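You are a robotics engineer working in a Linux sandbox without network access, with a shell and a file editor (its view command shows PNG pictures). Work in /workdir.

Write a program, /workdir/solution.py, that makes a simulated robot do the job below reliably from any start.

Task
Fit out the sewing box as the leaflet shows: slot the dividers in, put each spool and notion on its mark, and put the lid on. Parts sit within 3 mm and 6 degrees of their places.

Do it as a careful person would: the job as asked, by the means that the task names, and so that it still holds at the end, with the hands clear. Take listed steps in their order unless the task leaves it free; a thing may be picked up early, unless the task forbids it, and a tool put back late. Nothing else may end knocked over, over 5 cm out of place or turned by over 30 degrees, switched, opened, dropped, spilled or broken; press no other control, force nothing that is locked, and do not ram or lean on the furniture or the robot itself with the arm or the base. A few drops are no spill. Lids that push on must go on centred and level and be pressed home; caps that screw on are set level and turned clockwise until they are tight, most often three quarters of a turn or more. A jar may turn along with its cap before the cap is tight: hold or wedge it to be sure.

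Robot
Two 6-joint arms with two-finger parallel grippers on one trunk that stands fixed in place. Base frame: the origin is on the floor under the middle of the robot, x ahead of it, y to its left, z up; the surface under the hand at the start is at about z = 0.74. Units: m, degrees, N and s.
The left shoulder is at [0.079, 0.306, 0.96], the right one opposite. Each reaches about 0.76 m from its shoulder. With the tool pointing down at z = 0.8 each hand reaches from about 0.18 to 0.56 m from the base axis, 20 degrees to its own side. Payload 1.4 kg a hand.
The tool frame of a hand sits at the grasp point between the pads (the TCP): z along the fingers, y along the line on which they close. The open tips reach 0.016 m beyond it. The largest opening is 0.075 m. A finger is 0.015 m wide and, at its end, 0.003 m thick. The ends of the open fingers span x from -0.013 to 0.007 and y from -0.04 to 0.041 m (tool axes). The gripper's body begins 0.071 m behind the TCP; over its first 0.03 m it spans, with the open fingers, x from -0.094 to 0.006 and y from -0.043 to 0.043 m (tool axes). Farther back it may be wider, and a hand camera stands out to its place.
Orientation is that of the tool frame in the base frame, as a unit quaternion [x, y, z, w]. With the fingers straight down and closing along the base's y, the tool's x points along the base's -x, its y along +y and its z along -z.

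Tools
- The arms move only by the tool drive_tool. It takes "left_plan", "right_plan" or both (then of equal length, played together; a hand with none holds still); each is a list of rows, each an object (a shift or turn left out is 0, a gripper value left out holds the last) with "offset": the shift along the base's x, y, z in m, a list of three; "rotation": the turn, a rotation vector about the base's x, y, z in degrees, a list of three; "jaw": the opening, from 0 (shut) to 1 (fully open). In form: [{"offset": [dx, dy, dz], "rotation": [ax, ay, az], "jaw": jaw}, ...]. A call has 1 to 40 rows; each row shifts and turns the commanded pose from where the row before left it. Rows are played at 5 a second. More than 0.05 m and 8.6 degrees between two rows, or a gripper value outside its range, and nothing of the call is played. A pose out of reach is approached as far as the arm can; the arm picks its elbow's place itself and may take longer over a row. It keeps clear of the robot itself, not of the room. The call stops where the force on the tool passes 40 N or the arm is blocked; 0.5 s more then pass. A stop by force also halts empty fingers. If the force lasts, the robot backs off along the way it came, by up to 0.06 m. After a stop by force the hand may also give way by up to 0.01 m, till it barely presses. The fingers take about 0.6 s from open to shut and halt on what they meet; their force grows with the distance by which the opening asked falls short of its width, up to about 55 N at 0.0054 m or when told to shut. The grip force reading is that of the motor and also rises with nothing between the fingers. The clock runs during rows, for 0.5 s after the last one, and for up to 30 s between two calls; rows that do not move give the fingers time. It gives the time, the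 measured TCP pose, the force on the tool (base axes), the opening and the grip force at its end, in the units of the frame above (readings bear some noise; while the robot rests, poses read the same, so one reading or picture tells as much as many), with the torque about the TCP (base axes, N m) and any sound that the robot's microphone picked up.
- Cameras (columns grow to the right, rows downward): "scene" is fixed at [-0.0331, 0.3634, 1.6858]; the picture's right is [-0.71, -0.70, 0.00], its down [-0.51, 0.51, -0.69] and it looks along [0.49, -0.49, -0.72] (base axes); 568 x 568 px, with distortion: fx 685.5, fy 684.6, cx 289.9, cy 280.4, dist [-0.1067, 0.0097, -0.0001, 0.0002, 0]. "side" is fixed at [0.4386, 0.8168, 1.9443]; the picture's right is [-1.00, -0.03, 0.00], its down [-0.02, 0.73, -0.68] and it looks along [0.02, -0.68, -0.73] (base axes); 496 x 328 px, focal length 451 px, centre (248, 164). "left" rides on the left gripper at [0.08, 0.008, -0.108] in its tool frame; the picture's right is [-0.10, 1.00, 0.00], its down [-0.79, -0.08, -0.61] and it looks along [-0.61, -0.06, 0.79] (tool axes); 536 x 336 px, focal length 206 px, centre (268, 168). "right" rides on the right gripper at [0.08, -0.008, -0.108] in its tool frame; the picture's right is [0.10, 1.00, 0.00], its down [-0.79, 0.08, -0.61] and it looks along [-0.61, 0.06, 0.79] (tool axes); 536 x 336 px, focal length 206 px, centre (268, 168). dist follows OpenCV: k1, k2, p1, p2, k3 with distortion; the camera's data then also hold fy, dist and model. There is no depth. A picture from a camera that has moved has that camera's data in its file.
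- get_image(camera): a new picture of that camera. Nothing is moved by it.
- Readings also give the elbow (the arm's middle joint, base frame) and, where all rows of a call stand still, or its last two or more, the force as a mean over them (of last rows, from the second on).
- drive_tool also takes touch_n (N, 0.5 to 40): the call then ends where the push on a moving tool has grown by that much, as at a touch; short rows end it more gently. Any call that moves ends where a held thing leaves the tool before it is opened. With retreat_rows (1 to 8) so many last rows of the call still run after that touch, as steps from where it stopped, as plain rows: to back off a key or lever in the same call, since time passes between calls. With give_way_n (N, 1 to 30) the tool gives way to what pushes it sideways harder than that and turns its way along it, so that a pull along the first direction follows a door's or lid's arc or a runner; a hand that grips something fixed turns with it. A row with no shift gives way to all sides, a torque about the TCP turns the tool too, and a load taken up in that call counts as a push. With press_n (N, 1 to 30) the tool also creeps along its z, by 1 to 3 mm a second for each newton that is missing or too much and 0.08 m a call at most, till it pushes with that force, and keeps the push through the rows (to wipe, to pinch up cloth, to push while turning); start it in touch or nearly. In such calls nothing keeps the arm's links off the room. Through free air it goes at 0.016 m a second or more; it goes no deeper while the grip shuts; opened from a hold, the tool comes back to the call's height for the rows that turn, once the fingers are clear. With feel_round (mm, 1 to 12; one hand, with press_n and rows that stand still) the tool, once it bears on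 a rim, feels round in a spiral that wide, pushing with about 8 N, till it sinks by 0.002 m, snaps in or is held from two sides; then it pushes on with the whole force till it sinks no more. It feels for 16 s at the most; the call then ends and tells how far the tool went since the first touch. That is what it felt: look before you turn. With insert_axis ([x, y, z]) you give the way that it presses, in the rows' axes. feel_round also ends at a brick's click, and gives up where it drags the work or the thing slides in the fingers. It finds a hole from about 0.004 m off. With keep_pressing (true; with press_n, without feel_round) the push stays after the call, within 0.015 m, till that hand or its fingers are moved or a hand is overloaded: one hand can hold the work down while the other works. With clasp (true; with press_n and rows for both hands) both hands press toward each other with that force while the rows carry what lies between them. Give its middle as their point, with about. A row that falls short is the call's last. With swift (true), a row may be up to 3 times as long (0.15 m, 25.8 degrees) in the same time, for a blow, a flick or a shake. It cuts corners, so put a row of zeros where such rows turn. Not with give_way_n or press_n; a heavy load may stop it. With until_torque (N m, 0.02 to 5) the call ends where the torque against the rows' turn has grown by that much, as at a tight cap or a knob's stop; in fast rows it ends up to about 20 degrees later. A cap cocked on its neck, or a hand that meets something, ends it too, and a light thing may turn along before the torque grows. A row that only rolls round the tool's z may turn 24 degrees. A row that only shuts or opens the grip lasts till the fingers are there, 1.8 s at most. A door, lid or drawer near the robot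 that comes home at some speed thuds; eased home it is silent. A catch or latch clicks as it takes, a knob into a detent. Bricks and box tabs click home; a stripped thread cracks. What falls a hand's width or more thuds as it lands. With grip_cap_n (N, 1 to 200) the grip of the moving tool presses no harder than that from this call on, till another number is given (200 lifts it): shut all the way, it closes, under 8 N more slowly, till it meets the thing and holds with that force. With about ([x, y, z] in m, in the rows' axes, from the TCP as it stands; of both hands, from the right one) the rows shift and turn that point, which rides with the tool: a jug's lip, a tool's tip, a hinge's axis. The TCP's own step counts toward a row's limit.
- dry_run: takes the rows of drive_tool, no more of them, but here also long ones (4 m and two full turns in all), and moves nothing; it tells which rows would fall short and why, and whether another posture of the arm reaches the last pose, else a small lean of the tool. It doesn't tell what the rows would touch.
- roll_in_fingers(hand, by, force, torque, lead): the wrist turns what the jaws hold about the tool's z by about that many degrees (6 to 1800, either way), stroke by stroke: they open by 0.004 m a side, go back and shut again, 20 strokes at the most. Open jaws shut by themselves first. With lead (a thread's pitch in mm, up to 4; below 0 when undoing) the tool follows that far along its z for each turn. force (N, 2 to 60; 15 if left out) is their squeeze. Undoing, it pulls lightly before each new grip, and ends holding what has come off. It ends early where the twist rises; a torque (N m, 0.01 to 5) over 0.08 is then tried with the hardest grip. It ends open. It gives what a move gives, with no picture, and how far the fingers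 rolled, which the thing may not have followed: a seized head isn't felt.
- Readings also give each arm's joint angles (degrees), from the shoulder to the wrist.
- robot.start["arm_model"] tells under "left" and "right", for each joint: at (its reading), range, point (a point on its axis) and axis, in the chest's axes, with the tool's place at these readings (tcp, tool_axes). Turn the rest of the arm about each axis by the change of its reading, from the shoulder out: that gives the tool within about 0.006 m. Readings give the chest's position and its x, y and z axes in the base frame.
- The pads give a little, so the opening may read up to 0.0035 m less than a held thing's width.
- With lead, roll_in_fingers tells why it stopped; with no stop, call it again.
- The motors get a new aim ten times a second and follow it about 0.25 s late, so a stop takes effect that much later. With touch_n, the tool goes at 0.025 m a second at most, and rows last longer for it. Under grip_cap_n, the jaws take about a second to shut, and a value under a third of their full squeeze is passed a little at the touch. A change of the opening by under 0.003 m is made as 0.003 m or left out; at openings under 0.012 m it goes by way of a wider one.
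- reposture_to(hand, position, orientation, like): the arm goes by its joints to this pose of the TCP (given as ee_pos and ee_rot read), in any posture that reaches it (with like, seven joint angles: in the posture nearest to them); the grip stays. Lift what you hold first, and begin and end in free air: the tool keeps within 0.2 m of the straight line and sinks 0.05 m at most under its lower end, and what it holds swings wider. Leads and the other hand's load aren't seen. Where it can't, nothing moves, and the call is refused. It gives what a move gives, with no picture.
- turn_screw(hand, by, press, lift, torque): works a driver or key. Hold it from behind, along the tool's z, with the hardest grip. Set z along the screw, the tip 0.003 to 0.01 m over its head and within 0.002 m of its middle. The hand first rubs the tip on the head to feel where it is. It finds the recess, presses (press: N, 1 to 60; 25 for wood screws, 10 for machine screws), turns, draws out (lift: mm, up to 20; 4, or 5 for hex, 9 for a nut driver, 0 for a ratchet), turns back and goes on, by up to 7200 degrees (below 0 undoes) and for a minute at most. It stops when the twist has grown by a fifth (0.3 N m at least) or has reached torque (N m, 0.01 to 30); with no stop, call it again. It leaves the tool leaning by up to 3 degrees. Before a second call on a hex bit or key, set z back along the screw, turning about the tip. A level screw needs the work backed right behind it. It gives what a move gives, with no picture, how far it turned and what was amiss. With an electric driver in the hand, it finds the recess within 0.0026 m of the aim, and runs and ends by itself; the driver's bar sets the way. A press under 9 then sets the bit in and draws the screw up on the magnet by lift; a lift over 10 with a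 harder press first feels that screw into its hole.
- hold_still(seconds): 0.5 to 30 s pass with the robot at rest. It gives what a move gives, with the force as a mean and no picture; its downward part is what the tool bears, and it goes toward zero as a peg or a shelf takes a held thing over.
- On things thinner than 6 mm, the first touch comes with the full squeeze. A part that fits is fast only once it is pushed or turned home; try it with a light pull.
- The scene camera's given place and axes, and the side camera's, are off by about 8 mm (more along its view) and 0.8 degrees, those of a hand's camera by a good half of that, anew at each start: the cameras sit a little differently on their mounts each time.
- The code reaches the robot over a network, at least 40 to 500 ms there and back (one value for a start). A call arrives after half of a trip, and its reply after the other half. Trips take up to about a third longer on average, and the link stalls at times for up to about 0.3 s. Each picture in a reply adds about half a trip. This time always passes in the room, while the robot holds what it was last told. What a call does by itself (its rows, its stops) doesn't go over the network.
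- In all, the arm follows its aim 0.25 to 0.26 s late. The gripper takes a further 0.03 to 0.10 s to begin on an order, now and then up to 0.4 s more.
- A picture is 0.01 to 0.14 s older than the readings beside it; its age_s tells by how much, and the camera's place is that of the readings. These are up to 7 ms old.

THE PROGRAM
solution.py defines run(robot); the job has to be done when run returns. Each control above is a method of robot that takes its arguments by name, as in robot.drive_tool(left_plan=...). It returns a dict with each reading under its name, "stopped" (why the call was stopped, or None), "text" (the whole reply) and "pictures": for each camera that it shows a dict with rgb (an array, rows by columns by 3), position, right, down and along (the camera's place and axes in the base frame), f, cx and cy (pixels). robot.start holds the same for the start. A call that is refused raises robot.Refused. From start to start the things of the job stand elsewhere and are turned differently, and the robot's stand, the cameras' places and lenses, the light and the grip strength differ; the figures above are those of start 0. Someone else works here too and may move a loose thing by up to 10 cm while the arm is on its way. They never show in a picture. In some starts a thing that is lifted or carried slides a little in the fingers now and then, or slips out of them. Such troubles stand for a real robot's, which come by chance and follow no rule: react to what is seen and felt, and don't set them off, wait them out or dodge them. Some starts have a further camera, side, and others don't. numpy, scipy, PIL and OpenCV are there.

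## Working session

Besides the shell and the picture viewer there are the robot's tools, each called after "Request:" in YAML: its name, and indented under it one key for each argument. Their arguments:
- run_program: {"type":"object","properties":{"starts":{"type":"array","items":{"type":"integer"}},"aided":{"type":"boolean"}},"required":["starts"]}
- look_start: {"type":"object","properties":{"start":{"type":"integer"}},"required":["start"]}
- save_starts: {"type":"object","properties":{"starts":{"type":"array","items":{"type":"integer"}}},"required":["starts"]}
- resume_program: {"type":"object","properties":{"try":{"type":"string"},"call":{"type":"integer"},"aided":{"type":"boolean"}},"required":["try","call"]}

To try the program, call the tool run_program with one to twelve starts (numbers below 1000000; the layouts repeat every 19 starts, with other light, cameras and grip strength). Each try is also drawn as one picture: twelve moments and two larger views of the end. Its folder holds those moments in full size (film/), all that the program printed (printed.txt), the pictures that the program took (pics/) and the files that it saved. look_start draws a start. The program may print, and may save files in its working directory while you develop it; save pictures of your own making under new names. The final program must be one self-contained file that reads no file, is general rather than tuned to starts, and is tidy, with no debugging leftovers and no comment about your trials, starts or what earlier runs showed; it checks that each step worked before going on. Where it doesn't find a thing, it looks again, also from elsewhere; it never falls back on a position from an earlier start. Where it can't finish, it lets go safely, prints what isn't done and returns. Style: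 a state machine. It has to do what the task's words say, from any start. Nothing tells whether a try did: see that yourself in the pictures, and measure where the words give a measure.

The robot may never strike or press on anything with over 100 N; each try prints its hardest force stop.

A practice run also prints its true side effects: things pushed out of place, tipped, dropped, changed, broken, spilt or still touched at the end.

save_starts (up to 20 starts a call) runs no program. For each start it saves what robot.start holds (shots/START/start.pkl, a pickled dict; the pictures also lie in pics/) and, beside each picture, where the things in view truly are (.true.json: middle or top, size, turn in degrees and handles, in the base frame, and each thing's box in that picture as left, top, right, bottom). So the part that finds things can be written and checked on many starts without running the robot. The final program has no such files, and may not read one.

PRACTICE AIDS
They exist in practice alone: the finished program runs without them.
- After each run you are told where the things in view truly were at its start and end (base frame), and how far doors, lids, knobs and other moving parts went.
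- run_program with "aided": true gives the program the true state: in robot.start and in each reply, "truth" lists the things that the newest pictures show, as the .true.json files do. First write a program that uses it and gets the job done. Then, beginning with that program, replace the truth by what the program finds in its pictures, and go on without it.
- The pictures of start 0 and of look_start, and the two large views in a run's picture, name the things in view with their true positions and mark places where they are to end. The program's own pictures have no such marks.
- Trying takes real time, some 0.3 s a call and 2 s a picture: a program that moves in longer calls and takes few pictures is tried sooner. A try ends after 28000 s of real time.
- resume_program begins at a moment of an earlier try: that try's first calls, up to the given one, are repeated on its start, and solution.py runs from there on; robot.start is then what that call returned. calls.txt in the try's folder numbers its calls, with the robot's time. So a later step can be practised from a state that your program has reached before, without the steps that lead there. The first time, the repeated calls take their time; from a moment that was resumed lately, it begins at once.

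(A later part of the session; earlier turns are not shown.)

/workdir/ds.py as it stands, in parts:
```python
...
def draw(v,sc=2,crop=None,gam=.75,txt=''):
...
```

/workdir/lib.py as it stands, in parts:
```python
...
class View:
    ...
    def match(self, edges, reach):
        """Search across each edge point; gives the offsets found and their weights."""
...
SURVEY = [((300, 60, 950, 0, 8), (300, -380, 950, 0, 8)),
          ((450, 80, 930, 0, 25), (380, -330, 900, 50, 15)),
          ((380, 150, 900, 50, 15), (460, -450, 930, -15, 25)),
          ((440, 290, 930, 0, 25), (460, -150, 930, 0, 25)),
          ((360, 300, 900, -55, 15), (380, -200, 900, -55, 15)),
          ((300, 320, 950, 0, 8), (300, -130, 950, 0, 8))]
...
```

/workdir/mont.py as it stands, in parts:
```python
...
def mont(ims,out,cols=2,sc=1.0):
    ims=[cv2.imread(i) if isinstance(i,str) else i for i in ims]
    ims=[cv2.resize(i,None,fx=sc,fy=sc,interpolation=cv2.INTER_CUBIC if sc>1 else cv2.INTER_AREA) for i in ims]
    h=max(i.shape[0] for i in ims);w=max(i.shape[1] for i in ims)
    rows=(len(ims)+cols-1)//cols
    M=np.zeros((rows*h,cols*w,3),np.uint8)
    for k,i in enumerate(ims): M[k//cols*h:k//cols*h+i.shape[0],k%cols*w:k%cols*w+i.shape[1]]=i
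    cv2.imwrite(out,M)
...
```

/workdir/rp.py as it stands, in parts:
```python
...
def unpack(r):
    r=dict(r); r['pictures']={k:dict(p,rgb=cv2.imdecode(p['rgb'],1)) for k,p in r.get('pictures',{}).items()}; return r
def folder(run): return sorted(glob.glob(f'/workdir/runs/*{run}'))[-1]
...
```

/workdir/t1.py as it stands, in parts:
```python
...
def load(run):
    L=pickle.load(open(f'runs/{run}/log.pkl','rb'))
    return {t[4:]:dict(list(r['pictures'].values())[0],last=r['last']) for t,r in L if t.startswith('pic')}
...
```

View /workdir/runs/015_start1/film.png

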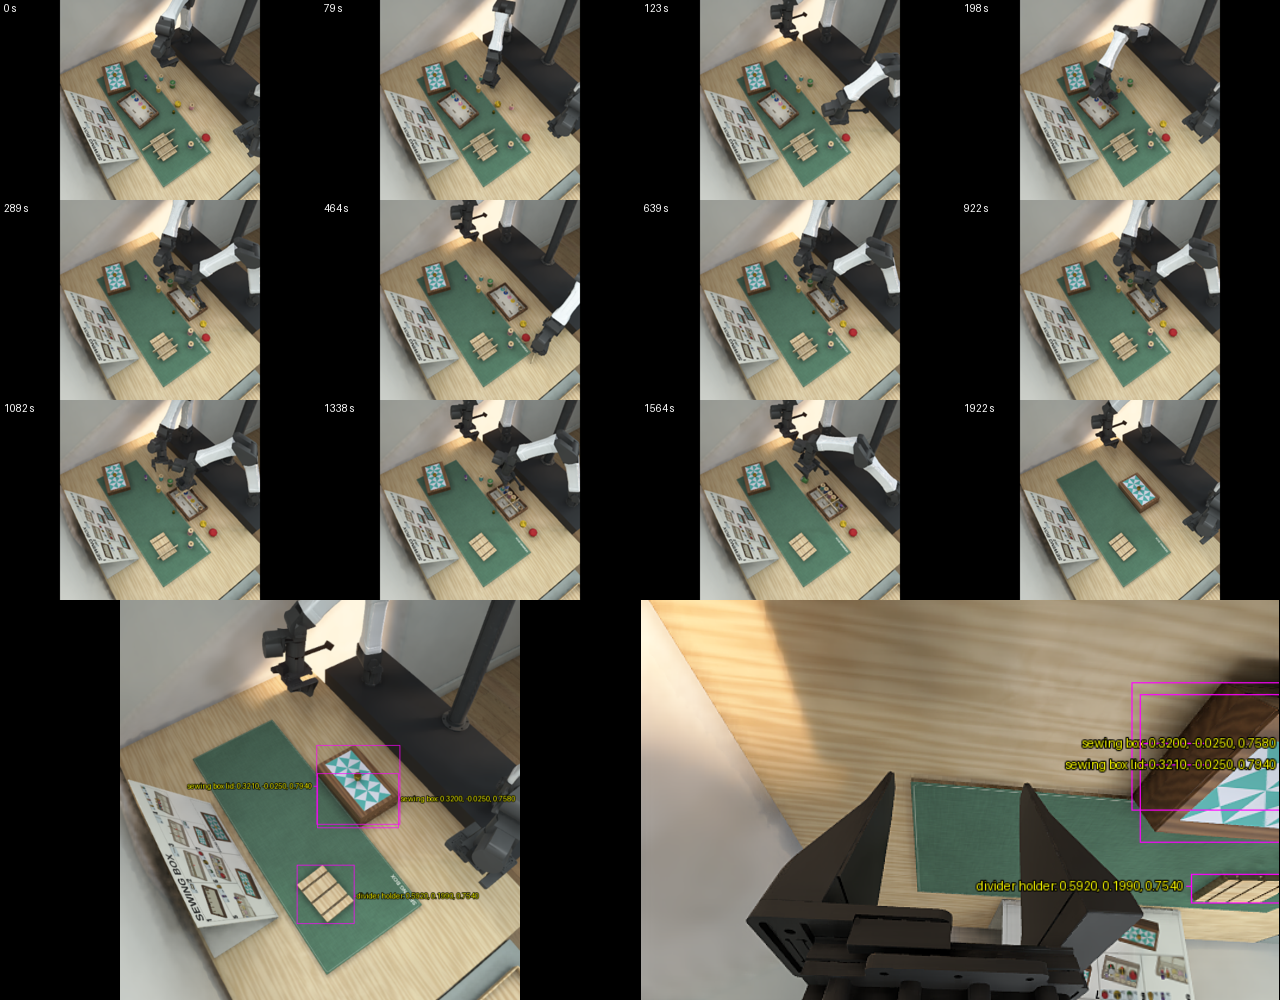

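```bash
cd /workdir; tail -n 62 runs/015_start2/log.txt | head -45 | cut -c1-200; echo ======; tail -n 75 runs/015_start5/log.txt | head -58| cut -c1-200
```

```text
   seen [ 0.1 -0.1  0.7  0.1 -0.1  0.7] [-0.8 -0.3  3.2]
[420 t=807] RELEASE pincushion
[425 t=816] CHECK pincushion
     look [('box', 473, 0.63), ('pincushion', 102, 0.61)]
   misfit pincushion [-0.2 -0.4 -0.5] 0.9 deg -72.4
[426 t=816] CHOOSE 
[426 t=816] REVIEW pincushion
     look [('box', 380, 0.78)]
     look [('box', 255, 0.75)]
   misfit long divider [-0.2 -0.2 -0.8] 0.3 deg -0.1
   misfit first short divider [ 0.1  0.1 -0.8] 0.3 deg 0.2
   misfit second short divider [ 0.1  0.4 -0.8] 0.4 deg -0.1
   misfit yellow spool [ 0.2  0.6 -0.4] 0.7 deg -29.7
   misfit pink spool [ 0.1 -0.9 -0.3] 0.3 deg 12.8
   misfit blue spool [-0.4 -0.1 -0.3] 0.6 deg 15.0
   misfit teal spool [-0.5  0.1 -0.3] 0.4 deg -45.5
   misfit needle case [ 0.1 -0.5 -0.3] 0.7 deg 55.1
   misfit thimble [ 0.5  0.2 -0.8] 1.4 deg -0.3
   misfit pin tin [ 0.9 -1.1 -0.1] 0.7 deg -49.6
   misfit measuring tape [ 1.7 -0.9 -0.2] 0.4 deg 70.6
   misfit pincushion [-0.6 -0.5 -0.3] 1.0 deg -72.4
[431 t=833] CHOOSE 
   plan lid final 1.39 ('right', 32.4, array([-4. ,  2.3, 53.8]), 51)
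[431 t=833] APPROACH lid
     look [('lid', 263, 0.7)]
     look [('lid', 269, 0.66)]
     look [('lid', 203, 0.54)]
[437 t=847] GRASP lid
   grasp miss [-0.7  0.7  0.1]
   width 22.8 23.4 55.9
     look [('lid', 188, 0.47)]
[442 t=855] CARRY lid
[445 t=871] LINE_UP lid
     look [('box', 191, 0.59), ('lid', 375, 0.6)]
   seen [-7.   4.6 28.7 -6.5  3.7 28.5] [ 0.2  0.8 -0.9]
   centred [-1.  -0.1 12.6 -1.2  0.1 12.2]
     look [('box', 163, 0.35), ('lid', 388, 0.69)]
Traceback (most recent call last):
  File "solution.py", line 2015, in run
    try: _run(rec)
         ~~~~^^^^^
  File "solution.py", line 1970, in run
    Job(robot).run()
    ~~~~~~~~~~~~~~^^
  File "solution.py", line 1601, in run
======
   centred [-1.  -1.4 33.1 -1.  -1.4 33.1]
     look [('box', 510, 0.78), ('blue spool', 79, 0.67)]
   seen [-0.7 -1.2 33.  -0.7 -1.2 33. ] [ 1.3 -0.2  0. ]
[297 t=595] INSERT blue spool
     look [('box', 506, 0.77), ('blue spool', 81, 0.73)]
   seen [ 1.3  1.1 20.6  1.3  1.1 20.6] [0.2 0.2 0. ]
[299 t=599] LOWER blue spool
   centred [0.9 0.5 2.9 0.9 0.5 2.9]
     look [('box', 435, 0.85), ('blue spool', 85, 0.78)]
   seen [ 1.3  0.4 -0.9  1.3  0.4 -0.9] [ 0.2 -1.1  0.3]
[305 t=608] RELEASE blue spool
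[310 t=618] CHECK blue spool
     look [('box', 459, 0.82), ('blue spool', 79, 0.79)]
   misfit blue spool [ 0.3  0.5 -0.2] 1.0 deg 7.2
[311 t=618] CHOOSE 
   plan teal spool final 0.19 ('left', 44.8, array([-1.8,  1. , 42.6]), 20)
[311 t=618] APPROACH teal spool
     look [('teal spool', 96, 0.8)]
     look [('teal spool', 109, 0.54)]
     look [('teal spool', 119, 0.36)]
     follow teal spool 105 0.56
[317 t=628] GRASP teal spool
   grasp miss [-0.5 -0.1 -0.1]
   width 27.400000000000002 28.8 25.2
     look [('teal spool', 89, 0.34)]
     follow teal spool 90 0.37
     follow teal spool 90 0.35
[323 t=639] CARRY teal spool
[324 t=645] LINE_UP teal spool
     look [('box', 428, 0.83), ('teal spool', 96, 0.27)]
     follow teal spool 99 0.36
     follow teal spool 103 0.26
   seen [ 0.4  2.8 57.   0.4  2.8 57. ] [ 0.2  0.5 -0.4]
   centred [-0.6 -0.2 35.1 -0.6 -0.2 35.1]
     look [('box', 377, 0.82), ('teal spool', 94, 0.43)]
   seen [-1.  -0.2 34.4 -1.  -0.2 34.4] [-0.4 -0.2 -0.7]
[330 t=653] INSERT teal spool
     look [('box', 335, 0.81), ('teal spool', 92, 0.37)]
     follow teal spool 93 0.4
     follow teal spool 91 0.58
   seen [ 1.8 -0.4 16.1  1.8 -0.4 16.1] [0.  0.6 0.2]
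[332 t=656] LOWER teal spool
   centred [ 7.  -2.5  6.3  7.  -2.5  6.3]
     look [('box', 305, 0.7), ('teal spool', 79, 0.56)]
   seen [ 8.9 -4.   7.   8.9 -4.   7. ] [-1.7 -0.8  6.8]
   centred [ 9.5 -3.4  7.5  9.5 -3.4  7.5]
     look [('box', 271, 0.69), ('teal spool', 66, 0.44)]
   seen [11.8 -5.5  8.4 11.8 -5.5  8.4] [-2.8 -1.5  6.9]
   centred [ 8.7 -2.4  8.1  8.7 -2.4  8.1]
     look [('box', 232, 0.31), ('teal spool', 59, 0.35)]
Traceback (most recent call last):
  File "solution.py", line 2015, in run
    try: _run(rec)
         ~~~~^^^^^
  File "solution.py", line 1970, in run
    Job(robot).run()
    ~~~~~~~~~~~~~~^^
  File "solution.py", line 1601, in run
```

```bash
cd /workdir; cat > brief.py <<'E'
import sys,re
# one line per move
for run in sys.argv[1:]:
    print('==',run); cur=''
    short=dict(APPROACH='A',GRASP='G',CARRY='C',SET_DOWN='S',LINE_UP='u',INSERT='I',LOWER='L',RELEASE='R',CHECK='k',PRESS='P',DROPPED='DROP',SEARCH='SEARCH',REVIEW='REVIEW',FINISH='FINISH',SURVEY='V')
    for l in open(f'runs/{run}/log.txt'):
        m=re.match(r'\[(\d+) t=(\d+)\] (\w+) ?(.*)',l)
        if m:
            if m[3]=='CHOOSE':
                if cur: print(cur)
                cur=f'{m[1]:>4} '
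            elif m[3]=='APPROACH': cur+=m[4]+': A'
            else: cur+=short[m[3]]
        elif l.startswith('   plan'):
            if 'inf' in l: cur+='x'
        elif l.startswith('   !!'): cur+=' !!'+l[5:90].strip()+' '
        elif l.startswith('     follow'): cur+='f'
        elif l.startswith('   misfit'): cur+=' '+re.sub(r' +',' ',l[l.index('['):].strip())
        elif l.startswith('   pressed'): cur+=l[:70].strip()
        elif 'Error' in l: cur+=l.strip()
    print(cur)
E
python brief.py 015_start0 015_start1 | cut -c1-260
```

```text
== 015_start0
V
  18 box: AGCSRk
  43 long divider: AGCuILRk [-0.1 0.4 -0.3] 0.6 deg -0.1
  76 xfirst short divider: AGCSRk
  99 first short divider: AGCuILRk [ 0.4 0.4 -0.2] 0.3 deg 0.8
 131 xsecond short divider: AGCSRk
 155 second short divider: AfGCuILffffRk [-1.8 1.2 -0.1] 0.5 deg 1.5
 201 yellow spool: AGCuILRk [ 0.4 -0.7 -0.2] 0.5 deg -5.0
 233 pink spool: AGCuILuIuILRk [ 1. -0.2 -0.1] 0.7 deg 21.3
 295 xblue spool: AGCSRk
 318 blue spool: AGCSRk
 341 blue spool: AGCuILRk [ 0.1 -0.6 -0.2] 0.6 deg 62.0
 387 teal spool: AGCuILRk [ 1. -0.6 -0.3] 1.2 deg -21.4
 424 needle case: AfGCuILRk [-0.1 -0.2 -0.2] 0.2 deg -50.7
 452 thimble: AGCuILRk [ 0.3 -0.5 -0.1] 0.7 deg -20.4
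 480 pin tin: AGCuILRk [0.2 0.1 0.1] 0.5 deg -25.4
 507 measuring tape: AffGCuILuILuILuILuILuILCSRk
 622 measuring tape: AGCuILuILuILuILuILuILCSRk
 751 measuring tape: AGCufILuILuILuILuILRk [ 1.7 -2.1 0.6] 0.2 deg -79.0
 861 measuring tape: AGCuILuILuILuILuILuILCSRk
 985 measuring tape: AfGCuILuILuILuILuILuILCSRk
1105 measuring tape: AGCuILuILuILuILuILuILCSRk
1231 measuring tape: AGCuILuILuILuILuILuILCSRk
1368 measuring tape: AGCuILRk [ 0.4 -1. 0.3] 0.2 deg -87.8
1401 pincushion: AGCuILRk [ 0.1 0.2 -0.3] 0.4 deg 49.6
1430 REVIEW [ 0.1 0.6 -0.8] 2.0 deg -0.0 [ 0.1 -0.4 -0.6] 0.2 deg 0.1 [ 0.2 -0.4 -0.7] 0.3 deg 0.0 [ 0.5 -0.2 -0.2] 0.2 deg -4.3 [ 0.6 -0. -0.3] 0.4 deg 21.3 [ 0.4 -0.2 -0.2] 0.3 deg 59.8 [ 0.8 0.1 -0.1] 0.4 deg -21.4 [-0.1 0.5 -0.3] 1.1 deg -50.8 [ 1.6 -0.8 -
1434 lid: AGCuILRPpressed [-1.1 -0.2 -0.8] [-0.8 -1.7 24.8] 0.1669, -0.1552, 1.17]k [1.1 0.5 0.1] 0.2 deg -0.0
1474 FINISH
== 015_start1
V
  18 pin tin: AG !!stopped in row 5 (right hand): the held thing left the tool; the commanded pose is n DROP
  33 measuring tape: AGCSRk
  58 pink spool: AGCSRk
  80 box: AGCSRk
 103 long divider: AGCuIuIuIuIuIuICSffRk
 240 long divider: AffGCuIuILuILuIL !!None ['left hand out of reach, approached as far as the arm can: row 3 (row 3: the a  !!None ['left hand out of reach, approached as far as the arm can: row 1 (row 1: the a  !!None ['left hand out of reach, approached as f
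 401 long divider: AGCuIuIuIuILuILuILCSfRk
 528 long divider: AGCuILRk [ 1.2 -0.1 -0.2] 1.7 deg -0.0
 576 first short divider: AGCuILRk [ 0.3 -0. -0.3] 0.5 deg 0.1
 612 second short divider: AGCuILRk [ 0.4 -0.3 -0. ] 0.1 deg -0.1
 645 yellow spool: AGCuILRk [ 0.6 -0.3 -0.2] 1.8 deg -56.2
 683 pink spool: AfGCuILRk [ 0.6 -0.1 -0.1] 0.2 deg 39.6
 712 blue spool: AGCuILRk [ 0.2 -0.7 -0.1] 0.6 deg 4.5
 740 teal spool: AGCuILRk [-0.4 -0.1 -0.2] 0.6 deg -8.6
 768 needle case: AGCuILRk [-0.9 -0.1 -0.1] 1.1 deg -33.1
 797 thimble: AGCuILRk [-0.1 -0.6 -0.1] 0.2 deg -49.7
 827 pin tin: AG !!stopped in row 7 (left hand): the held thing left the tool; the commanded pose is no DROP
 843 pin tin: AGCSRk
 868 pin tin: AGCuILRk [0.4 0.9 0.1] 0.7 deg 41.4
 897 measuring tape: AGCuILRk [ 0.4 1.2 -0.3] 1.2 deg -71.0
 931 pincushion: AGCuILRk [-0.2 -0.3 -0.1] 0.4 deg 86.3
 965 REVIEW [ 0. -0.2 -0.8] 1.8 deg 0.1 [ 0.5 -0.3 -0.6] 0.2 deg 0.1 [ 0.3 -0.1 -0.7] 0.3 deg -0.0 [ 0.2 -0.1 -0.5] 1.0 deg -56.2 [ 0.4 0.1 -0.4] 0.3 deg 39.6 [ 0.1 -0.2 -0.6] 0.6 deg 4.5 [-0.1 0.1 -0.4] 0.6 deg -8.6 [-0.8 0.3 -0.4] 0.1 deg -33.1 [ 1. -0.9 -0.
 970 lid: AGCufILRPpressed [-0.6 -0.4 -0.7] [ 0.2 -0.6 22.9] 0.123, 1.1349]k [-0.8 0.8 -0.2] 0.3 deg -0.0
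1012 FINISH
```

```bash
cd /workdir; sed -n '/^\[507 /,/^\[622 /p' runs/015_start0/log.txt | cut -c1-150 | head -50; echo; sed -n '/^\[103 /,/^\[330 /p' runs/015_start1/log.txt | cut -c1-170 | head -110
```

```text
[507 t=1042] CHOOSE 
   plan measuring tape final 0.42 ('right', 53.4, array([-1.7,  0.1, 23.8]), 10)
[507 t=1042] APPROACH measuring tape
     look [('measuring tape', 77, 0.85)]
     look [('measuring tape', 84, 0.59)]
     look [('measuring tape', 85, 0.38)]
     follow measuring tape 77 0.53
     follow measuring tape 78 0.57
[513 t=1055] GRASP measuring tape
   grasp miss [ 0.3 -0.6  1.1]
   width 37.8 37.4 16.6
     look [('measuring tape', 82, 0.81)]
[518 t=1065] CARRY measuring tape
[519 t=1072] LINE_UP measuring tape
     look [('box', 269, 0.87), ('measuring tape', 76, 0.67)]
   seen [-1.7  1.3 54.7 -1.7  1.3 54.7] [-0.6 -0.1  0.1]
   centred [ 1.1 -0.  32.4  1.1 -0.  32.4]
     look [('box', 263, 0.83), ('measuring tape', 83, 0.77)]
   seen [-0.3  1.3 33.3 -0.3  1.3 33.3] [-0.2  0.7 -0.6]
[522 t=1075] INSERT measuring tape
     look [('box', 254, 0.84), ('measuring tape', 78, 0.75)]
   seen [ 0.8  0.4 17.9  0.8  0.4 17.9] [ 1.2  0.  -0.3]
[524 t=1079] LOWER measuring tape
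   centred [-0.1  0.1  1.8 -0.1  0.1  1.8]
     look [('box', 225, 0.81), ('measuring tape', 69, 0.87)]
   seen [ 0.3 -0.   1.5  0.3 -0.   1.5] [1.3 0.  2.3]
     look [('box', 226, 0.83), ('measuring tape', 67, 0.92)]
   seen [0.  0.  1.6 0.  0.  1.6] [ 0.7 -1.   4. ]
     look [('box', 225, 0.82), ('measuring tape', 65, 0.89)]
   seen [0.1 0.2 1.6 0.1 0.2 1.6] [ 0.  -0.6  6.9]
     look [('box', 222, 0.85), ('measuring tape', 66, 0.8)]
   seen [0.2 0.5 1.5 0.2 0.5 1.5] [-0.7 -1.  11.1]
[535 t=1096] LINE_UP measuring tape
     look [('box', 266, 0.84), ('measuring tape', 83, 0.75)]
   seen [-2.   0.9 31.8 -2.   0.9 31.8] [-0.3 -0.5 -0.1]
[536 t=1096] INSERT measuring tape
     look [('box', 252, 0.86), ('measuring tape', 84, 0.84)]
   seen [-0.1  0.4 16.7 -0.1  0.4 16.7] [-0.6 -0.4 -1. ]
[538 t=1105] LOWER measuring tape
   centred [ 0.3 -0.   2.1  0.3 -0.   2.1]
     look [('box', 222, 0.84), ('measuring tape', 65, 0.9)]
   seen [0.5 0.1 1.9 0.5 0.1 1.9] [-0.4  0.8  3.3]
     look [('box', 222, 0.84), ('measuring tape', 65, 0.88)]
   seen [0.5 0.3 1.9 0.5 0.3 1.9] [-0.1 -0.2  4.6]
     look [('box', 222, 0.85), ('measuring tape', 66, 0.88)]
   seen [0.8 0.4 1.6 0.8 0.4 1.6] [-0.4 -0.3  7.8]
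     look [('box', 221, 0.86), ('measuring tape', 66, 0.78)]
   seen [0.9 0.5 1.6 0.9 0.5 1.6] [-0.9 -1.2 11.6]
[551 t=1126] LINE_UP measuring tape
     look [('box', 260, 0.85), ('measuring tape', 83, 0.75)]

[103 t=231] CHOOSE 
   plan long divider final 0.90 ('left', 13, array([-1.9,  0. , 29.7]), 18)
[103 t=231] APPROACH long divider
     look [('long divider', 31, 0.68)]
     look [('long divider', 42, 0.67)]
     look [('long divider', 59, 0.71)]
[110 t=250] GRASP long divider
   grasp miss [-1.6  0.5 -2.4]
   width 2.9 4 58.6
     look [('long divider', 64, 0.87)]
[117 t=261] CARRY long divider
[119 t=274] LINE_UP long divider
     look [('box', 912, 0.82), ('long divider', 108, 0.77)]
   seen [-0.9  0.6 54.3 -0.9  1.1 51.6] [ 0.1 -0.3  0.3]
   centred [-1.2  0.4 32.6 -1.2 -0.1 31.5]
     look [('box', 866, 0.82), ('long divider', 114, 0.73)]
   seen [-1.9  0.6 33.  -1.9 -0.8 30.6] [ 0.   0.3 -0.4]
   centred [ 1.7  0.4 33.9  1.7  0.5 34.4]
     look [('box', 872, 0.83), ('long divider', 112, 0.69)]
   seen [-0.   0.9 34.5 -0.   1.3 33.4] [-1.2  1.3  0.4]
   centred [-0.3  0.3 33.5 -0.3  0.6 33. ]
     look [('box', 865, 0.83), ('long divider', 110, 0.68)]
   seen [-0.5  0.3 33.8 -0.5  0.3 32.4] [-0.7  0.5 -0.4]
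[137 t=295] INSERT long divider
     look [('box', 878, 0.84), ('long divider', 111, 0.67)]
   seen [ 2.9  0.2 20.   2.8  1.1 25.6] [-0.7  1.6  1.6]
[142 t=310] LINE_UP long divider
     look [('box', 860, 0.83), ('long divider', 114, 0.69)]
   seen [ 1.  -1.2 32.3  1.  -1.6 30.9] [ 0.4  0.  -0.5]
   centred [ 0.1  0.3 34.1  0.1 -0.1 32.9]
     look [('box', 857, 0.83), ('long divider', 115, 0.7)]
   seen [ 0.7  0.  34.4  0.7 -1.3 32.2] [-0.3 -0.8  0.5]
   centred [-0.6 -1.  32.1 -0.6 -0.6 32.6]
     look [('box', 865, 0.84), ('long divider', 112, 0.76)]
   seen [-1.  -0.9 31.8 -1.  -0.8 31.8] [ 0.5 -0.7 -0.5]
[154 t=322] INSERT long divider
     look [('box', 882, 0.87), ('long divider', 111, 0.67)]
   seen [ 1.5  3.2 18.8  1.4  3.  26. ] [-0.5  1.1  2. ]
[159 t=337] LINE_UP long divider
     look [('box', 852, 0.86), ('long divider', 112, 0.69)]
   seen [-0.2 -2.1 34.1 -0.2 -2.9 31. ] [ 0.  -0.2  0. ]
   centred [-1.  -0.5 32.5 -1.  -0.1 31.9]
     look [('box', 856, 0.83), ('long divider', 110, 0.73)]
   seen [-0.3 -0.8 32.6 -0.3 -1.2 31.7] [-0.4  0.4  0.6]
   centred [-0.2 -0.4 32.7 -0.2 -0.  31.9]
     look [('box', 859, 0.84), ('long divider', 112, 0.73)]
   seen [-0.1 -0.5 32.6 -0.1 -0.3 31.9] [-0.4  0.1  0.7]
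[168 t=345] INSERT long divider
     look [('box', 876, 0.85), ('long divider', 109, 0.58)]
   seen [ 2.9  1.1 19.7  2.8  1.6 25.1] [-1.1  1.4  1.9]
[173 t=360] LINE_UP long divider
     look [('box', 860, 0.86), ('long divider', 112, 0.71)]
   seen [-1.3 -1.7 32.2 -1.3 -2.1 29.9] [ 0.5  0.7 -0.7]
   centred [-0.6 -0.5 32.7 -0.6 -0.3 32.6]
     look [('box', 860, 0.84), ('long divider', 113, 0.7)]
   seen [ 0.3 -0.8 32.5  0.3 -1.7 32.1] [ 0.  -0.8 -0.3]
   centred [ 0.7  0.3 32.8  0.7  0.2 32.7]
     look [('box', 872, 0.85), ('long divider', 112, 0.75)]
   seen [ 0.   0.6 32.7  0.   1.1 32.6] [ 0.5 -0.2 -0.7]
   centred [ 0.8  0.  32.6  0.8 -0.4 32.6]
     look [('box', 868, 0.84), ('long divider', 110, 0.73)]
   seen [ 0.4  0.6 32.3  0.4  0.5 32.8] [ 0.2 -0.6 -0.7]
[186 t=373] INSERT long divider
     look [('box', 876, 0.85), ('long divider', 109, 0.64)]
   seen [ 3.1  2.2 21.1  3.   2.2 25.5] [-1.   0.5  2.1]
[191 t=387] LINE_UP long divider
     look [('box', 843, 0.86), ('long divider', 116, 0.68)]
   seen [-0.7 -2.4 33.5 -0.6 -3.8 32.5] [ 0.4 -0.2 -1. ]
   centred [ 0.3 -0.4 32.4  0.2  0.3 32.6]
     look [('box', 868, 0.85), ('long divider', 111, 0.69)]
   seen [ 1.2 -1.  32.3  1.2 -0.8 32.5] [-0.3 -0.1  0.5]
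   centred [-0.3 -0.5 32.3 -0.3  0.5 32.1]
     look [('box', 866, 0.84), ('long divider', 113, 0.72)]
   seen [-0.6 -0.3 31.9 -0.7  0.8 32. ] [ 0.2  0.5 -0.9]
[204 t=402] INSERT long divider
     look [('box', 880, 0.86), ('long divider', 109, 0.65)]
   seen [ 1.6  2.3 19.7  1.5  2.  25.2] [-1.1  1.5  2.3]
[209 t=416] LINE_UP long divider
     look [('box', 859, 0.85), ('long divider', 111, 0.71)]
   seen [-0.2 -2.2 32.8 -0.3 -1.8 29.5] [ 0.5  0.2 -1.2]
   centred [ 0.6 -0.2 32.3  0.6 -0.2 32.6]
     look [('box', 866, 0.84), ('long divider', 113, 0.76)]
   seen [ 1.  -0.6 32.2  1.  -1.  32.4] [-0.1  0.  -0.3]
   centred [ 0.6 -0.4 32.8  0.6 -0.5 32.8]
     look [('box', 867, 0.85), ('long divider', 113, 0.73)]
   seen [ 0.2  0.4 32.9  0.2  0.4 32.5] [ 0.3 -0.2 -0.5]
[222 t=430] INSERT long divider
     look [('box', 880, 0.86), ('long divider', 108, 0.6)]
   seen [-0.2  0.3 19.7 -0.4  2.8 25.8] [-0.5  1.7  2.7]
[227 t=445] CARRY long divider
[229 t=460] SET_DOWN long divider
     look [('long divider', 57, 0.78), ('second short divider', 24, 0.17)]
     follow second short divider 24 0.9
     look [('long divider', 55, 0.38)]
     follow long divider 63 0.74
[234 t=468] RELEASE long divider
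[239 t=478] CHECK long divider
     look [('long divider', 81, 0.62)]
[240 t=478] CHOOSE 
   plan long divider final 0.13 ('left', 20, array([-15.8,   0. ,  29.9]), 8)
[240 t=478] APPROACH long divider
     look [('long divider', 51, 0.8), ('pincushion', 107, 0.14)]
     follow pincushion 106 0.2
     follow pincushion 110 0.26
     look [('long divider', 76, 0.91)]
     look [('long divider', 95, 0.88)]
[246 t=487] GRASP long divider
   grasp miss [ 0.5  0.4 -0.1]
   width 2.9 4 59.2
     look [('long divider', 56, 0.75)]
```

```bash
cd /workdir; cat rp.py rerun.py ds.py mont.py; cat src/s2_shapes.py
```

```text
import pickle,glob,cv2,numpy as np,json
np.set_printoptions(precision=2,suppress=True,linewidth=170)
def unpack(r):
    r=dict(r); r['pictures']={k:dict(p,rgb=cv2.imdecode(p['rgb'],1)) for k,p in r.get('pictures',{}).items()}; return r
def folder(run): return sorted(glob.glob(f'/workdir/runs/*{run}'))[-1]
class Done(BaseException): pass
class Replay:
    offline=True
    class Refused(Exception): pass
    def __init__(s,run):
        s.all=pickle.load(open(folder(run)+'/rec.pkl','rb')); s.start=unpack(s.all[0][2]); s.i=0
    @property
    def log(s): return s.all[:s.i+1]
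    def __getattr__(s,n):
        def call(**k):
            s.i+=1
            if s.i>=len(s.all): raise Done('end')
            if s.all[s.i][0]!=n or (n=='get_image' and k!=s.all[s.i][1]): raise Done(f'diverged at {s.i}')
            return unpack(s.all[s.i][2])
        return call
def start(i): return pickle.load(open(f'/workdir/shots/{i}/start.pkl','rb'))
"""replay solution.py offline on a recorded run, collecting the views"""
import sys,rp,types,numpy as np
def rerun(run,path='solution.py',hook=None):
    M=types.ModuleType('sol'); exec(compile(open(path).read(),path,'exec'),M.__dict__); V=[]
    p0=M.Rig.picture
    def pic(s,a): v=p0(s,a); V.append(v); return v
    M.Rig.picture=pic
    if hook: hook(M)
    try: M.run(rp.Replay(run))
    except rp.Done as e: print('replay:',e)
    return M,V
import lib as S, rp, time
from lib import *
from mont import mont
RUNS=['008_start2']+[f'009_start{i}' for i in (0,3,6,10,13,16,18)]
def views_of(run,n=None):
    R=rp.Replay(run); belief=Belief(); rig=Rig(R,belief); V=[]; truth={}
    for name,k,r in R.all[1:]:
        if name=='get_image':
            arm=rig.left if k['camera']=='left' else rig.right
            v=View(rp.unpack(r)['pictures'][arm.name],arm,rig.arms); v.truth=r.get('truth'); V.append(v)
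            if n and len(V)>=n: break
        else:
            for a in rig.arms: a.read(r)
    return belief,rig,V
def draw(v,sc=2,crop=None,gam=.75,txt=''):
    im=cv2.resize((255*(v.rgb[...,::-1]/255)**gam).astype(np.uint8),None,fx=sc,fy=sc,interpolation=cv2.INTER_CUBIC)
    for key,e in getattr(v,'matched',{}).items():
        if key not in v.placed: continue
        px=v.project(carry(v.placed[key][1],e['local']))
        for i,p in enumerate(px):
            c=(255,0,255) if e['weight'][i]==0 else (0,255,0) if abs(e['miss'][i])<.8 else (0,0,255)
            cv2.circle(im,tuple(((p+.5)*sc*16-8).astype(int)),14,c,-1,cv2.LINE_AA,4)
    if crop is not None: im=im[int(crop[1]*sc):int(crop[3]*sc),int(crop[0]*sc):int(crop[2]*sc)].copy()
    cv2.putText(im,txt,(4,14),0,.5,(0,0,255))
    return im
def guess_board(V):
    P=[]
    for v in V:
        px=v.grid(4); t=tone(v.rgb[px[:,1],px[:,0]]); px=px[(t[:,1]<-.22)&(t[:,2]<-.08)&(t[:,2]>t[:,1])]
        px=px[v.rays(px)[:,2]<-.6]; P.append(v.on_level(px,TABLE+8))
    P=np.vstack(P); a,b=np.percentile(P[:,1],[.5,99.5]); return flat(np.percentile(P[:,0],3)+155,(a+b)/2,TABLE)
def calib(run,n=None):
    belief,rig,V=views_of(run,n); board=Thing('board',BOARD,belief); board.put(guess_board(V[:12]),(30,40,.1),(.02,.02,2)); g=board.local[:3,3].copy()
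    keys=[board]+[(a,k) for a in rig.arms for k in (0,1)]
    q=fit(belief,V[:12],[board],keys,(60,45,30,20,12,7,4,2),wobble=(1.2,.3))
    return belief,rig,V,board,q,g
def main():
    for run in RUNS:
        t=time.time(); belief,rig,V,board,q,g=calib(run,12)
        tr=[x['centre'] for v in V for x in v.truth if x['name'].startswith('green')][0]
        print(run,g[:2],board.local[:2,3],tr[:2],'%.1f'%(yaw_of(board.local)/DEG),np.array([x[1] for x in q.values()]),'%.1fs'%(time.time()-t))
        for a in rig.arms: print('   ',a.errors[:9]/DEG,a.mount[:3,3],'wob',np.array([v.wobble*np.repeat([1,1/DEG],3) for v in V if v.arm is a]).std(0))
        if run==RUNS[0]: mont([draw(v,1) for v in V],'v/a.png',3)
KEY={'sewing box':'box','long divider':'long','short divider':'short','teal wooden spool':'teal','blue wooden spool':'blue','pink wooden spool':'pink','yellow wooden spool':'yellow','brass thimble':'thimble','needle case':'needles','red pincushion':'cushion','rolled measuring tape':'tape','safety pin tin':'tin','sewing box lid':'lid','green project board':'board','divider holder':'rack'}
def solids():
    return dict(box=S.BOX,long=S.LONG_DIVIDER,short=S.SHORT_DIVIDER,thimble=S.THIMBLE,needles=S.NEEDLE_CASE,cushion=S.CUSHION,tape=S.TAPE,tin=S.TIN,lid=S.LID,board=S.BOARD,rack=S.RACK,**{c:spool(c) for c in PEG_X})
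def truthset(run,n=None):
    belief,rig,V=views_of(run,n); T={}; sol=solids()
    for v in V:
        for t in v.truth or []:
            if t['name'] in KEY:
                k=KEY[t['name']]; T.setdefault(k,{})[tuple(t['centre'])]=t
    things=[]
    for k,ts in T.items():
        if len(ts)>1 and k!='short': continue
        for t in ts.values():
            if t['tilt']: continue
            th=Thing(k,sol[k],belief); c=1000*np.array(t['centre']); z=round(t['foot_top_z'][0]*1000)
            th.put(flat(c[0],c[1],z,(t['yaw']+(90 if k in('board','rack') else 0))*DEG),(.5,.5,.05),(.02,.02,.4)); things.append(th)
    cov=belief.cov.copy(); board=[t for t in things if t.name=='board']; fg=[(a,k) for a in rig.arms for k in (0,1)]
    fit(belief,V[:12],board,board+fg,(60,45,30,20,12,7,4),wobble=(1.2,.3))
    big=[t for t in things if t.name in('board','box','rack')]
    for rs in ((12,7),(5,3)):
        belief.cov=cov.copy(); fit(belief,V,things,things+fg,rs,wobble=(2,.5))
    return dict(belief=belief,views=V,things=things,keys=things+fg,cov=cov,rig=rig,run=run)
def loadff(run,qmin=.5):
    import pickle
    belief,rig,V=views_of(run); d=pickle.load(open(f'v/ff_{run}.pkl','rb')); sol=solids(); things=[]
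    for a,(e,m) in zip(rig.arms,d['arms']): a.errors,a.mount=e,m
    for n,T in d['things']:
        th=Thing(n,sol[n],belief); th.put(T,(.4,.4,.05),(.02,.02,.3)); things.append(th)
    for v,w in zip(V,d['w']): v.wobble=w; v.stage(things); v.balance()
    for a in rig.arms: belief.reset(a.slot,np.eye(21)*1e-12)
    return dict(belief=belief,views=[v for v,q in zip(V,d['Q']) if q>qmin],things=things,keys=things,cov=belief.cov.copy(),rig=rig,run=run)
def closest(sets,name,pt,n,size=40,out=400,gam=.7,front=None):
    c=[]
    for d in sets:
        for t in d['things']:
            if t.name!=name: continue
            for v in d['views']:
                for p in np.atleast_2d(pt):
                    P=carry(t.local,p[None].astype(float)); z=carry(inverse(v.pose),P)[0,2]; u=v.project(P); r=size*v.focal/max(z,1)/2
                    far=np.linalg.norm(P-v.pose[:3,3])
                    if z>30 and v.within(u,r).all() and v.trace(unit(P-v.pose[:3,3]))[0][0]>far-size*.55: c.append((z,len(c),v,u[0],r))
    ims=[]
    for z,_,v,u,r in sorted(c)[:n]:
        sc=int(np.ceil(out/(2*r))); ims.append(cv2.resize(draw(v,sc,(int(u[0]-r),int(u[1]-r),int(u[0]+r),int(u[1]+r)),gam),(out,out),interpolation=cv2.INTER_AREA))
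    return ims
import sys,cv2,numpy as np
def mont(ims,out,cols=2,sc=1.0):
    ims=[cv2.imread(i) if isinstance(i,str) else i for i in ims]
    ims=[cv2.resize(i,None,fx=sc,fy=sc,interpolation=cv2.INTER_CUBIC if sc>1 else cv2.INTER_AREA) for i in ims]
    h=max(i.shape[0] for i in ims);w=max(i.shape[1] for i in ims)
    rows=(len(ims)+cols-1)//cols
    M=np.zeros((rows*h,cols*w,3),np.uint8)
    for k,i in enumerate(ims): M[k//cols*h:k//cols*h+i.shape[0],k%cols*w:k%cols*w+i.shape[1]]=i
    cv2.imwrite(out,M)
if __name__=='__main__': mont(sys.argv[4:],sys.argv[1],int(sys.argv[2]),float(sys.argv[3]))
# ------------------------------------------------------------------ shapes

def finger(side, sections):
    """A piece of a finger whose pad is at y = 0, from rows of (z, back, front, inner, outer)."""
    return Solid([([(x, side * y, z) for z, back, front, *ys in pair
                    for x in (back, front) for y in ys], 'black')
                  for pair in zip(sections, sections[1:])], step=3)


def sewing_box():
    hulls = [block((-105, 105), (-65, 65), (0, FLOOR), 'liner')]
    for s in (-1, 1):
        hulls += [block((-113, 113), (65.1 * s, 73 * s), (0, SHOULDER), 'walnut'),
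                  block((105.1 * s, 113 * s), (-65.1, 65.1), (0, SHOULDER), 'walnut'),
                  block((-108.8, 108.8), (65.1 * s, 68.8 * s), (SHOULDER, LIP), 'walnut'),
                  block((105.1 * s, 108.8 * s), (-65.1, 65.1), (SHOULDER, LIP), 'walnut')]
        for near, far in ((2.65, 6.2), (-2.65, -6.2)):
            hulls.append(block((101.3 * s, 105.1 * s), (near, far), (FLOOR, LIP), 'walnut'))
            hulls += [block((x + near, x + far), (61.2 * s, 65.1 * s), (FLOOR, LIP), 'walnut')
                      for x in (-CROSS_X, CROSS_X)]
    cones = turned([(FLOOR, 23.1, 5.4, 5.4, 'beech'), (23.1, 25.9, 5.4, 3.4, 'beech')],
                   THIMBLE_X, ROW_Y)
    cones += turned([(FLOOR, 25.5, 12.25, 12.25, 'beech'), (25.5, 25.55, 9, 9, 'hole')],
                    NEEDLES_X, ROW_Y)
    for colour, x in PEG_X.items():
        cones += turned([(FLOOR, FLOOR + 0.1, 13.6, 13.6, colour), (FLOOR, 34, 3, 3, 'beech'),
                         (34, 36, 3, 2, 'beech')], x, ROW_Y)
    return Solid(hulls, cones)


def divider(half, notches, notch_z):
    """A slat with bevelled lower corners, of which only `notch_z` is left at the notches."""
    cuts = [-half + 2] + [x + d for x in notches for d in (-2.7, 2.7)] + [half - 2]
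    hulls = [block(cuts[k:k + 2], (-2, 2), notch_z if k % 2 else (0, 28), 'beech')
             for k in range(len(cuts) - 1)]
    for s in (-1, 1):
        end = [(half - 2, 0), (half, 2), (half, 28), (half - 2, 28)]
        hulls.append(([(s * x, y, z) for x, z in end for y in (-2, 2)], 'beech'))
    return Solid(hulls, step=3)


def spool(colour):
    return Solid(cones=turned([(-0.05, 0, 4, 4, 'hole'), (0, 3, 14.4, 14.4, 'beech'),
                               (3, 42, 13.4, 13.4, colour), (42, 45, 14.4, 14.4, 'beech'),
                               (45, 45.05, 4, 4, 'hole')]), step=3)


FLOOR, SHOULDER, LIP = 6.0, 25.5, 33.5
CROSS_X, ROW_Y, THIMBLE_X, NEEDLES_X = 35.7, 34.0, 56.1, 87.1
PEG_X = {'yellow': 16.3, 'pink': -16.3, 'blue': -55.1, 'teal': -87.6}
FINGERS = {side: finger(side, [(16, -6.1, 7, 0, 1.8), (4, -17.2, 7.3, 0, 3.85),
                               (-12.3, -29.1, 7.75, 0.4, 6.5), (-45, -58.5, 8.65, 2.4, 19.5)])
           for side in (-1, 1)}
KNUCKLES = {side: finger(side, [(-45, -59, 9, 2, 20.5), (-52, -66, 9.5, 2, 24.5),
                                (-70, -80, 10, 2, 25)]) for side in (-1, 1)}
HAND = Solid([block((-94, 10), (-48, 48), (-101, -71), 'black'),
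              block((-10, 10), (-45, 45), (-71, -57), 'black'),
              block((-80, -10), (-35, 35), (-250, -101), 'black'),
              block((-10, 70), (-12, 12), (-124, -112), 'black')], step=8)
CAMERA = Solid([block((-13, 13), (-13, 13), (-26, 0), 'black')], step=6)
HAND_CORNERS = np.array([(x, y, z) for side in (-1, 1) for x, y, z in (
    (7, 40 * side, 16), (-7, 40 * side, 16), (-94, 48 * side, -71), (70, 24 * side, -94),
    (100, 24 * side, -112))])
TRUNK = Solid([block((-150, 175), (-500, 500), (TABLE, 862), 'black'),
               block((-150, 125), (-400, 400), (862, 1300), 'black')], step=200)
BOX_SPACE = Solid([block((-113, 113), (-73, 73), (0, 36), 'walnut')], step=8)
BOARD = Solid([block((-155, 155), (-400, 400), (0, 7.9), 'beech'),
               block((-155, 155), (-400, 400), (7.9, 8), 'board')], step=10)
BOX = sewing_box()
RACK = Solid([block((-45, 45), (-65, 65), (0, 13), 'beech')], step=6)
RACK_ROWS = (-42, 0, 42)
FULL_RACK = Solid([block((-45, 45), (-65, 65), (0, 13), 'beech')]
                  + [block((-half, half), (y - 2, y + 2), (4, 32), 'beech')
                     for half, y in zip((104.5, 64.5, 64.5), RACK_ROWS)], step=4)
LID = Solid([block((-113, 113), (-73, 73), (0, 34.9), 'walnut'),
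             block((-100.2, 100.2), (-60.2, 60.2), (34.9, 35), 'patch')],
            turned([(35, 45, 7.7, 7.7, 'brass'), (45, 56, 11.7, 11.7, 'brass')]), step=5)
LONG_DIVIDER = divider(104.5, (-CROSS_X, CROSS_X), (0, 13.6))
SHORT_DIVIDER = divider(64.5, (0,), (14.6, 28))
NEEDLE_CASE = Solid(cones=turned([(0, 20.8, 7.5, 7.5, 'purple'), (20.8, 32, 8.2, 8.2, 'white'),
                                  (32, 46.4, 8.2, 8.2, 'purple')]), step=2.5)
THIMBLE = Solid(cones=turned([(0, 20.8, 9.2, 7.4, 'brass'), (20.8, 23.3, 7.4, 6, 'brass')]), step=2.5)
TIN = Solid(cones=turned([(0, 33.4, 18.4, 18.4, 'green'), (33.4, 42.9, 19.5, 19.5, 'steel'),
                          (42.9, 42.95, 16.4, 16.4, 'green')]), step=3)
TAPE = Solid(cones=turned([(0, 18.4, 18.7, 18.7, 'tape')]), step=3)
CUSHION = Solid(cones=turned([(0, 17.5, 22.4, 22.4, 'beech'), (17.5, 24, 21.3, 23.2, 'red'),
                              (24, 28, 23.2, 22.8, 'red'), (28, 34, 22.8, 20.7, 'red'),
                              (34, 39, 20.7, 16.3, 'red'), (39, 42, 16.3, 4, 'red')]), step=3)
```

```bash
cd /workdir; cat > show.py <<'E'
"""show.py RUN OUT COLS SCALE [crop x0,y0,x1,y1 | -] idx... (idx: first picture at or after call; prefix n = no dots)"""
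import sys,pickle,cv2,numpy as np,rp
from mont import mont
run,out,cols,sc,crop=sys.argv[1:6]; sc=float(sc); f=rp.folder(run)
A=pickle.load(open(f+'/rec.pkl','rb')); D=pickle.load(open(f+'/draw.pkl','rb')); ims=[]
for a in sys.argv[6:]:
    i=int(a.lstrip('n'))
    while A[i][0]!='get_image': i+=1
    cam=A[i][1]['camera']; rgb=rp.unpack(A[i][2])['pictures'][cam]['rgb']
    im=cv2.resize((255*(rgb[...,::-1]/255)**.75).astype(np.uint8),None,fx=sc,fy=sc,interpolation=cv2.INTER_CUBIC)
    if D.get(i) is not None and a[0]!='n':
        for x,y,c in D[i]: cv2.circle(im,(int((x+.5)*sc*16-8),int((y+.5)*sc*16-8)),13,[(255,0,255),(0,255,0),(0,0,255)][int(c)],-1,cv2.LINE_AA,4)
    if crop!='-':
        c=[int(int(v)*sc) for v in crop.split(',')]; im=im[c[1]:c[3],c[0]:c[2]].copy()
    cv2.putText(im,f'{i} {cam}',(4,14),0,.5,(0,0,255)); ims.append(im)
mont(ims,out,int(cols))
E
python show.py 015_start1 v/a.png 2 1.7 - 136 137 139 140; cat src/s3_model.py
```

```text
# ----------------------------------------------------- what the robot believes

class Belief:
    """The joint covariance of the errors of everything that is estimated."""

    def __init__(self):
        self.cov = np.zeros((0, 0))
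        self.members = []

    def enrol(self, member, cov):
        self.members.append(member)
        self.cov = block_diag(self.cov, cov)
        return slice(len(self.cov) - len(cov), len(self.cov))

    def reset(self, slot, cov):
        self.cov[slot, :] = self.cov[:, slot] = 0
        self.cov[slot, slot] = cov

    def loosen(self, slot, cov):
        self.cov[slot, slot] += cov

    def correct(self, step):
        for member in self.members:
            member.correct(step[member.slot])

    def snapshot(self):
        return self.cov.copy(), [dict(vars(member)) for member in self.members]

    def restore(self, snapshot):
        self.cov = snapshot[0].copy()
        for member, state in zip(self.members, snapshot[1]):
            vars(member).update(state)


class Arm:
    """An arm's readings, its last command and its calibration.

    The true joint angles are the read ones plus offsets, plus sag under
    gravity, plus a play that changes as the joints move.  The shoulder's
    place and lean and the links' lengths have small errors, too.
    """

    PLAY = np.array([0.14, 0.06, 0.06, 0.1, 0.12, 0.12]) * DEG
    # Offsets (6), sag (4), play (6), shoulder's place (3) and lean (2), lengths (3).
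    USUAL = np.r_[np.zeros(6), np.array([0.6, -0.1, 0.35, 2.1]) * DEG, np.zeros(6),
                  -1, 0, -1.8, 0, -0.9 * DEG, -1.4, -0.85, -0.85]
    DOUBT = np.r_[np.array([0.7, 0.3, 0.3, 3.8, 1.8, 3, 0.15, 0.15, 0.15, 0.4]) * DEG, PLAY,
                  2, 2, 2.5, 0.2 * DEG, 0.4 * DEG, 2, 2, 2]

    def __init__(self, name, belief, start):
        self.name, self.belief = name, belief
        self.side = 1 if name == 'left' else -1
        self.shoulder = np.array([60.0, 300.0 * self.side, 960.0])
        self.errors = self.USUAL
        picture = start['pictures'][name]
        axes = np.array([picture['right'], picture['down'], picture['along']]).T
        axes = Rotation.from_matrix(self.pose_read(start)[:3, :3].T @ axes).as_matrix()
        self.mount = frame((80, 8 * self.side, -108), axes)
        # The offsets turn the tool but leave its place right in the middle of its range.
        middle = tool_pose((450, 290 * self.side, 940), 0)
        _, points, axes = chain(self.shoulder, solve_joints(self.shoulder, middle))
        root = np.diag(self.DOUBT)
        root[16:19, :6] = 0.9 * np.cross(axes, points - middle[:3, 3]).T * self.DOUBT[:6]
        self.slot = belief.enrol(self, block_diag(root @ root.T, spread((3.3, 3.3, 6.5), 0.35)))
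        self.play = slice(self.slot.start + 10, self.slot.start + 16)
        self.mount_slot = slice(self.slot.stop - 6, self.slot.stop)
        self.home = tool_pose((280, 380 * self.side, 950), 0, 8 * DEG)
        self.held = None
        self.sag = np.zeros(6)
        self.aim = self.pose_read(start)
        self.joints = solve_joints(self.shoulder, self.aim)
        self.read(start)

    def pose_read(self, reply):
        return frame(1000 * np.array(reply[self.name + '_ee_pos']),
                     Rotation.from_quat(reply[self.name + '_ee_rot']).as_matrix())

    def read(self, reply):
        """Take over new readings; the play is forgotten as far as the joints moved."""
        joints = solve_joints(self.shoulder, self.pose_read(reply))
        joints = self.joints if joints is None else joints
        moved = abs(joints - self.joints)
        keep = np.exp(-moved.max() / (20 * DEG) - np.minimum(moved / (2 * DEG), 0.25))
        cov = self.belief.cov
        cov[self.play, :] *= keep[:, None]
        cov[:, self.play] *= keep
        self.belief.loosen(self.play, np.diag((1 - keep ** 2) * self.PLAY ** 2))
        self.errors = self.errors * np.r_[np.ones(10), keep, np.ones(8)]
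        self.joints = joints
        self.width = 1000 * reply[self.name + '_grip_width']
        self.force = np.array(reply[self.name + '_force'])

    def correct(self, step):
        self.errors = self.errors + step[:-6]
        self.mount = self.mount @ nudge(step[-6:])

    def bending(self, joints):
        """Matrices that turn the errors into joint angles and into a twist of the arm."""
        tool, points, axes = chain(self.shoulder, joints)
        weight = carry(tool, np.array([-40.0, 0.0, -130.0])) - points
        levers = (axes[:, 1] * weight[:, 0] - axes[:, 0] * weight[:, 1])[1:5] / (400, 250, 100, 100)
        angles = np.hstack([np.eye(6), np.eye(6)[:, 1:5] * levers, np.eye(6), np.zeros((6, 8))])
        twist = np.zeros((6, 24))
        twist[:5, 16:21] = np.eye(5)
        x, y, z = self.shoulder
        twist[:3, 19:21] = (0, -z), (z, 0), (-y, x)
        twist[:3, 21:] = unit(points[2:5] - points[1:4]).T
        return angles, twist

    def pose(self, joints=None):
        """The true pose of the tool."""
        joints = self.joints if joints is None else joints
        angles, twist = self.bending(joints)
        return nudge(twist @ self.errors) @ chain(self.shoulder, joints + angles @ self.errors)[0]

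    def tool_twists(self, joints):
        """Base-frame twists of the tool per error in the belief."""
        angles, twist = self.bending(joints)
        _, points, axes = chain(self.shoulder, joints + angles @ self.errors)
        out = np.zeros((6, len(self.belief.cov)))
        out[:, self.slot][:, :-6] = np.c_[np.cross(points, axes), axes].T @ angles + twist
        return out

    def joints_for(self, pose, rounds=3):
        """The readings at which the tool truly has this pose, or None."""
        angles, twist = self.bending(self.joints)
        for left in range(rounds, 0, -1):
            true = solve_joints(self.shoulder, inverse(nudge(twist @ self.errors)) @ pose)
            if true is None:
                return None
            joints = true - angles @ self.errors
            if left > 1:
                angles, twist = self.bending(joints)
        return joints

    def strain(self, pose):
        """How awkward a pose is: 0 for an easy one, infinite beyond the joints' limits."""
        joints = self.joints_for(pose, 2) if pose[1, 3] * self.side > -200 else None
        if joints is None:
            return np.inf
        slack = min((joints - JOINT_LOW).min(), (JOINT_HIGH - joints).min())
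        if slack < 2 * DEG:
            return np.inf
        return 1.5 * max(0, 1 - slack / (20 * DEG)) ** 2 + 0.12 * joints[4:] @ joints[4:]

    def gripper(self, tool, width):
        """The placed solids of the hand."""
        jaws = [(solids[side], tool @ frame((0, side * width / 2, 0)))
                for solids in (FINGERS, KNUCKLES) for side in (-1, 1)]
        return jaws + [(HAND, tool), (CAMERA, tool @ self.mount)]


class Thing:
    """A rigid thing; its pose is in the base frame, or in that of what holds it."""

    def __init__(self, name, solid, belief, paints='', rests=()):
        self.name, self.solid, self.belief = name, solid, belief
        self.paints, self.rests = paints, rests
        self.local = None
        self.holder = None
        self.slot = belief.enrol(self, spread(1, 1))

    def correct(self, step):
        if self.local is not None:
            self.local = self.local @ nudge(step)

    def pose(self):
        return self.local if self.holder is None else self.holder.pose() @ self.local

    def centre(self):
        return carry(self.pose(), self.solid.middle)

    def doubt(self, shift, turn):
        """A covariance from deviations along the axes of the base or of the holder."""
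        axes = block_diag(self.local[:3, :3], self.local[:3, :3])
        return axes.T @ spread(shift, turn) @ axes

    def put(self, pose, shift, turn, holder=None):
        self.holder = holder
        self.local = pose if holder is None else inverse(holder.pose()) @ pose
        self.belief.reset(self.slot, self.doubt(shift, turn))

    def loosen(self, shift, turn):
        self.belief.loosen(self.slot, self.doubt(shift, turn))
```

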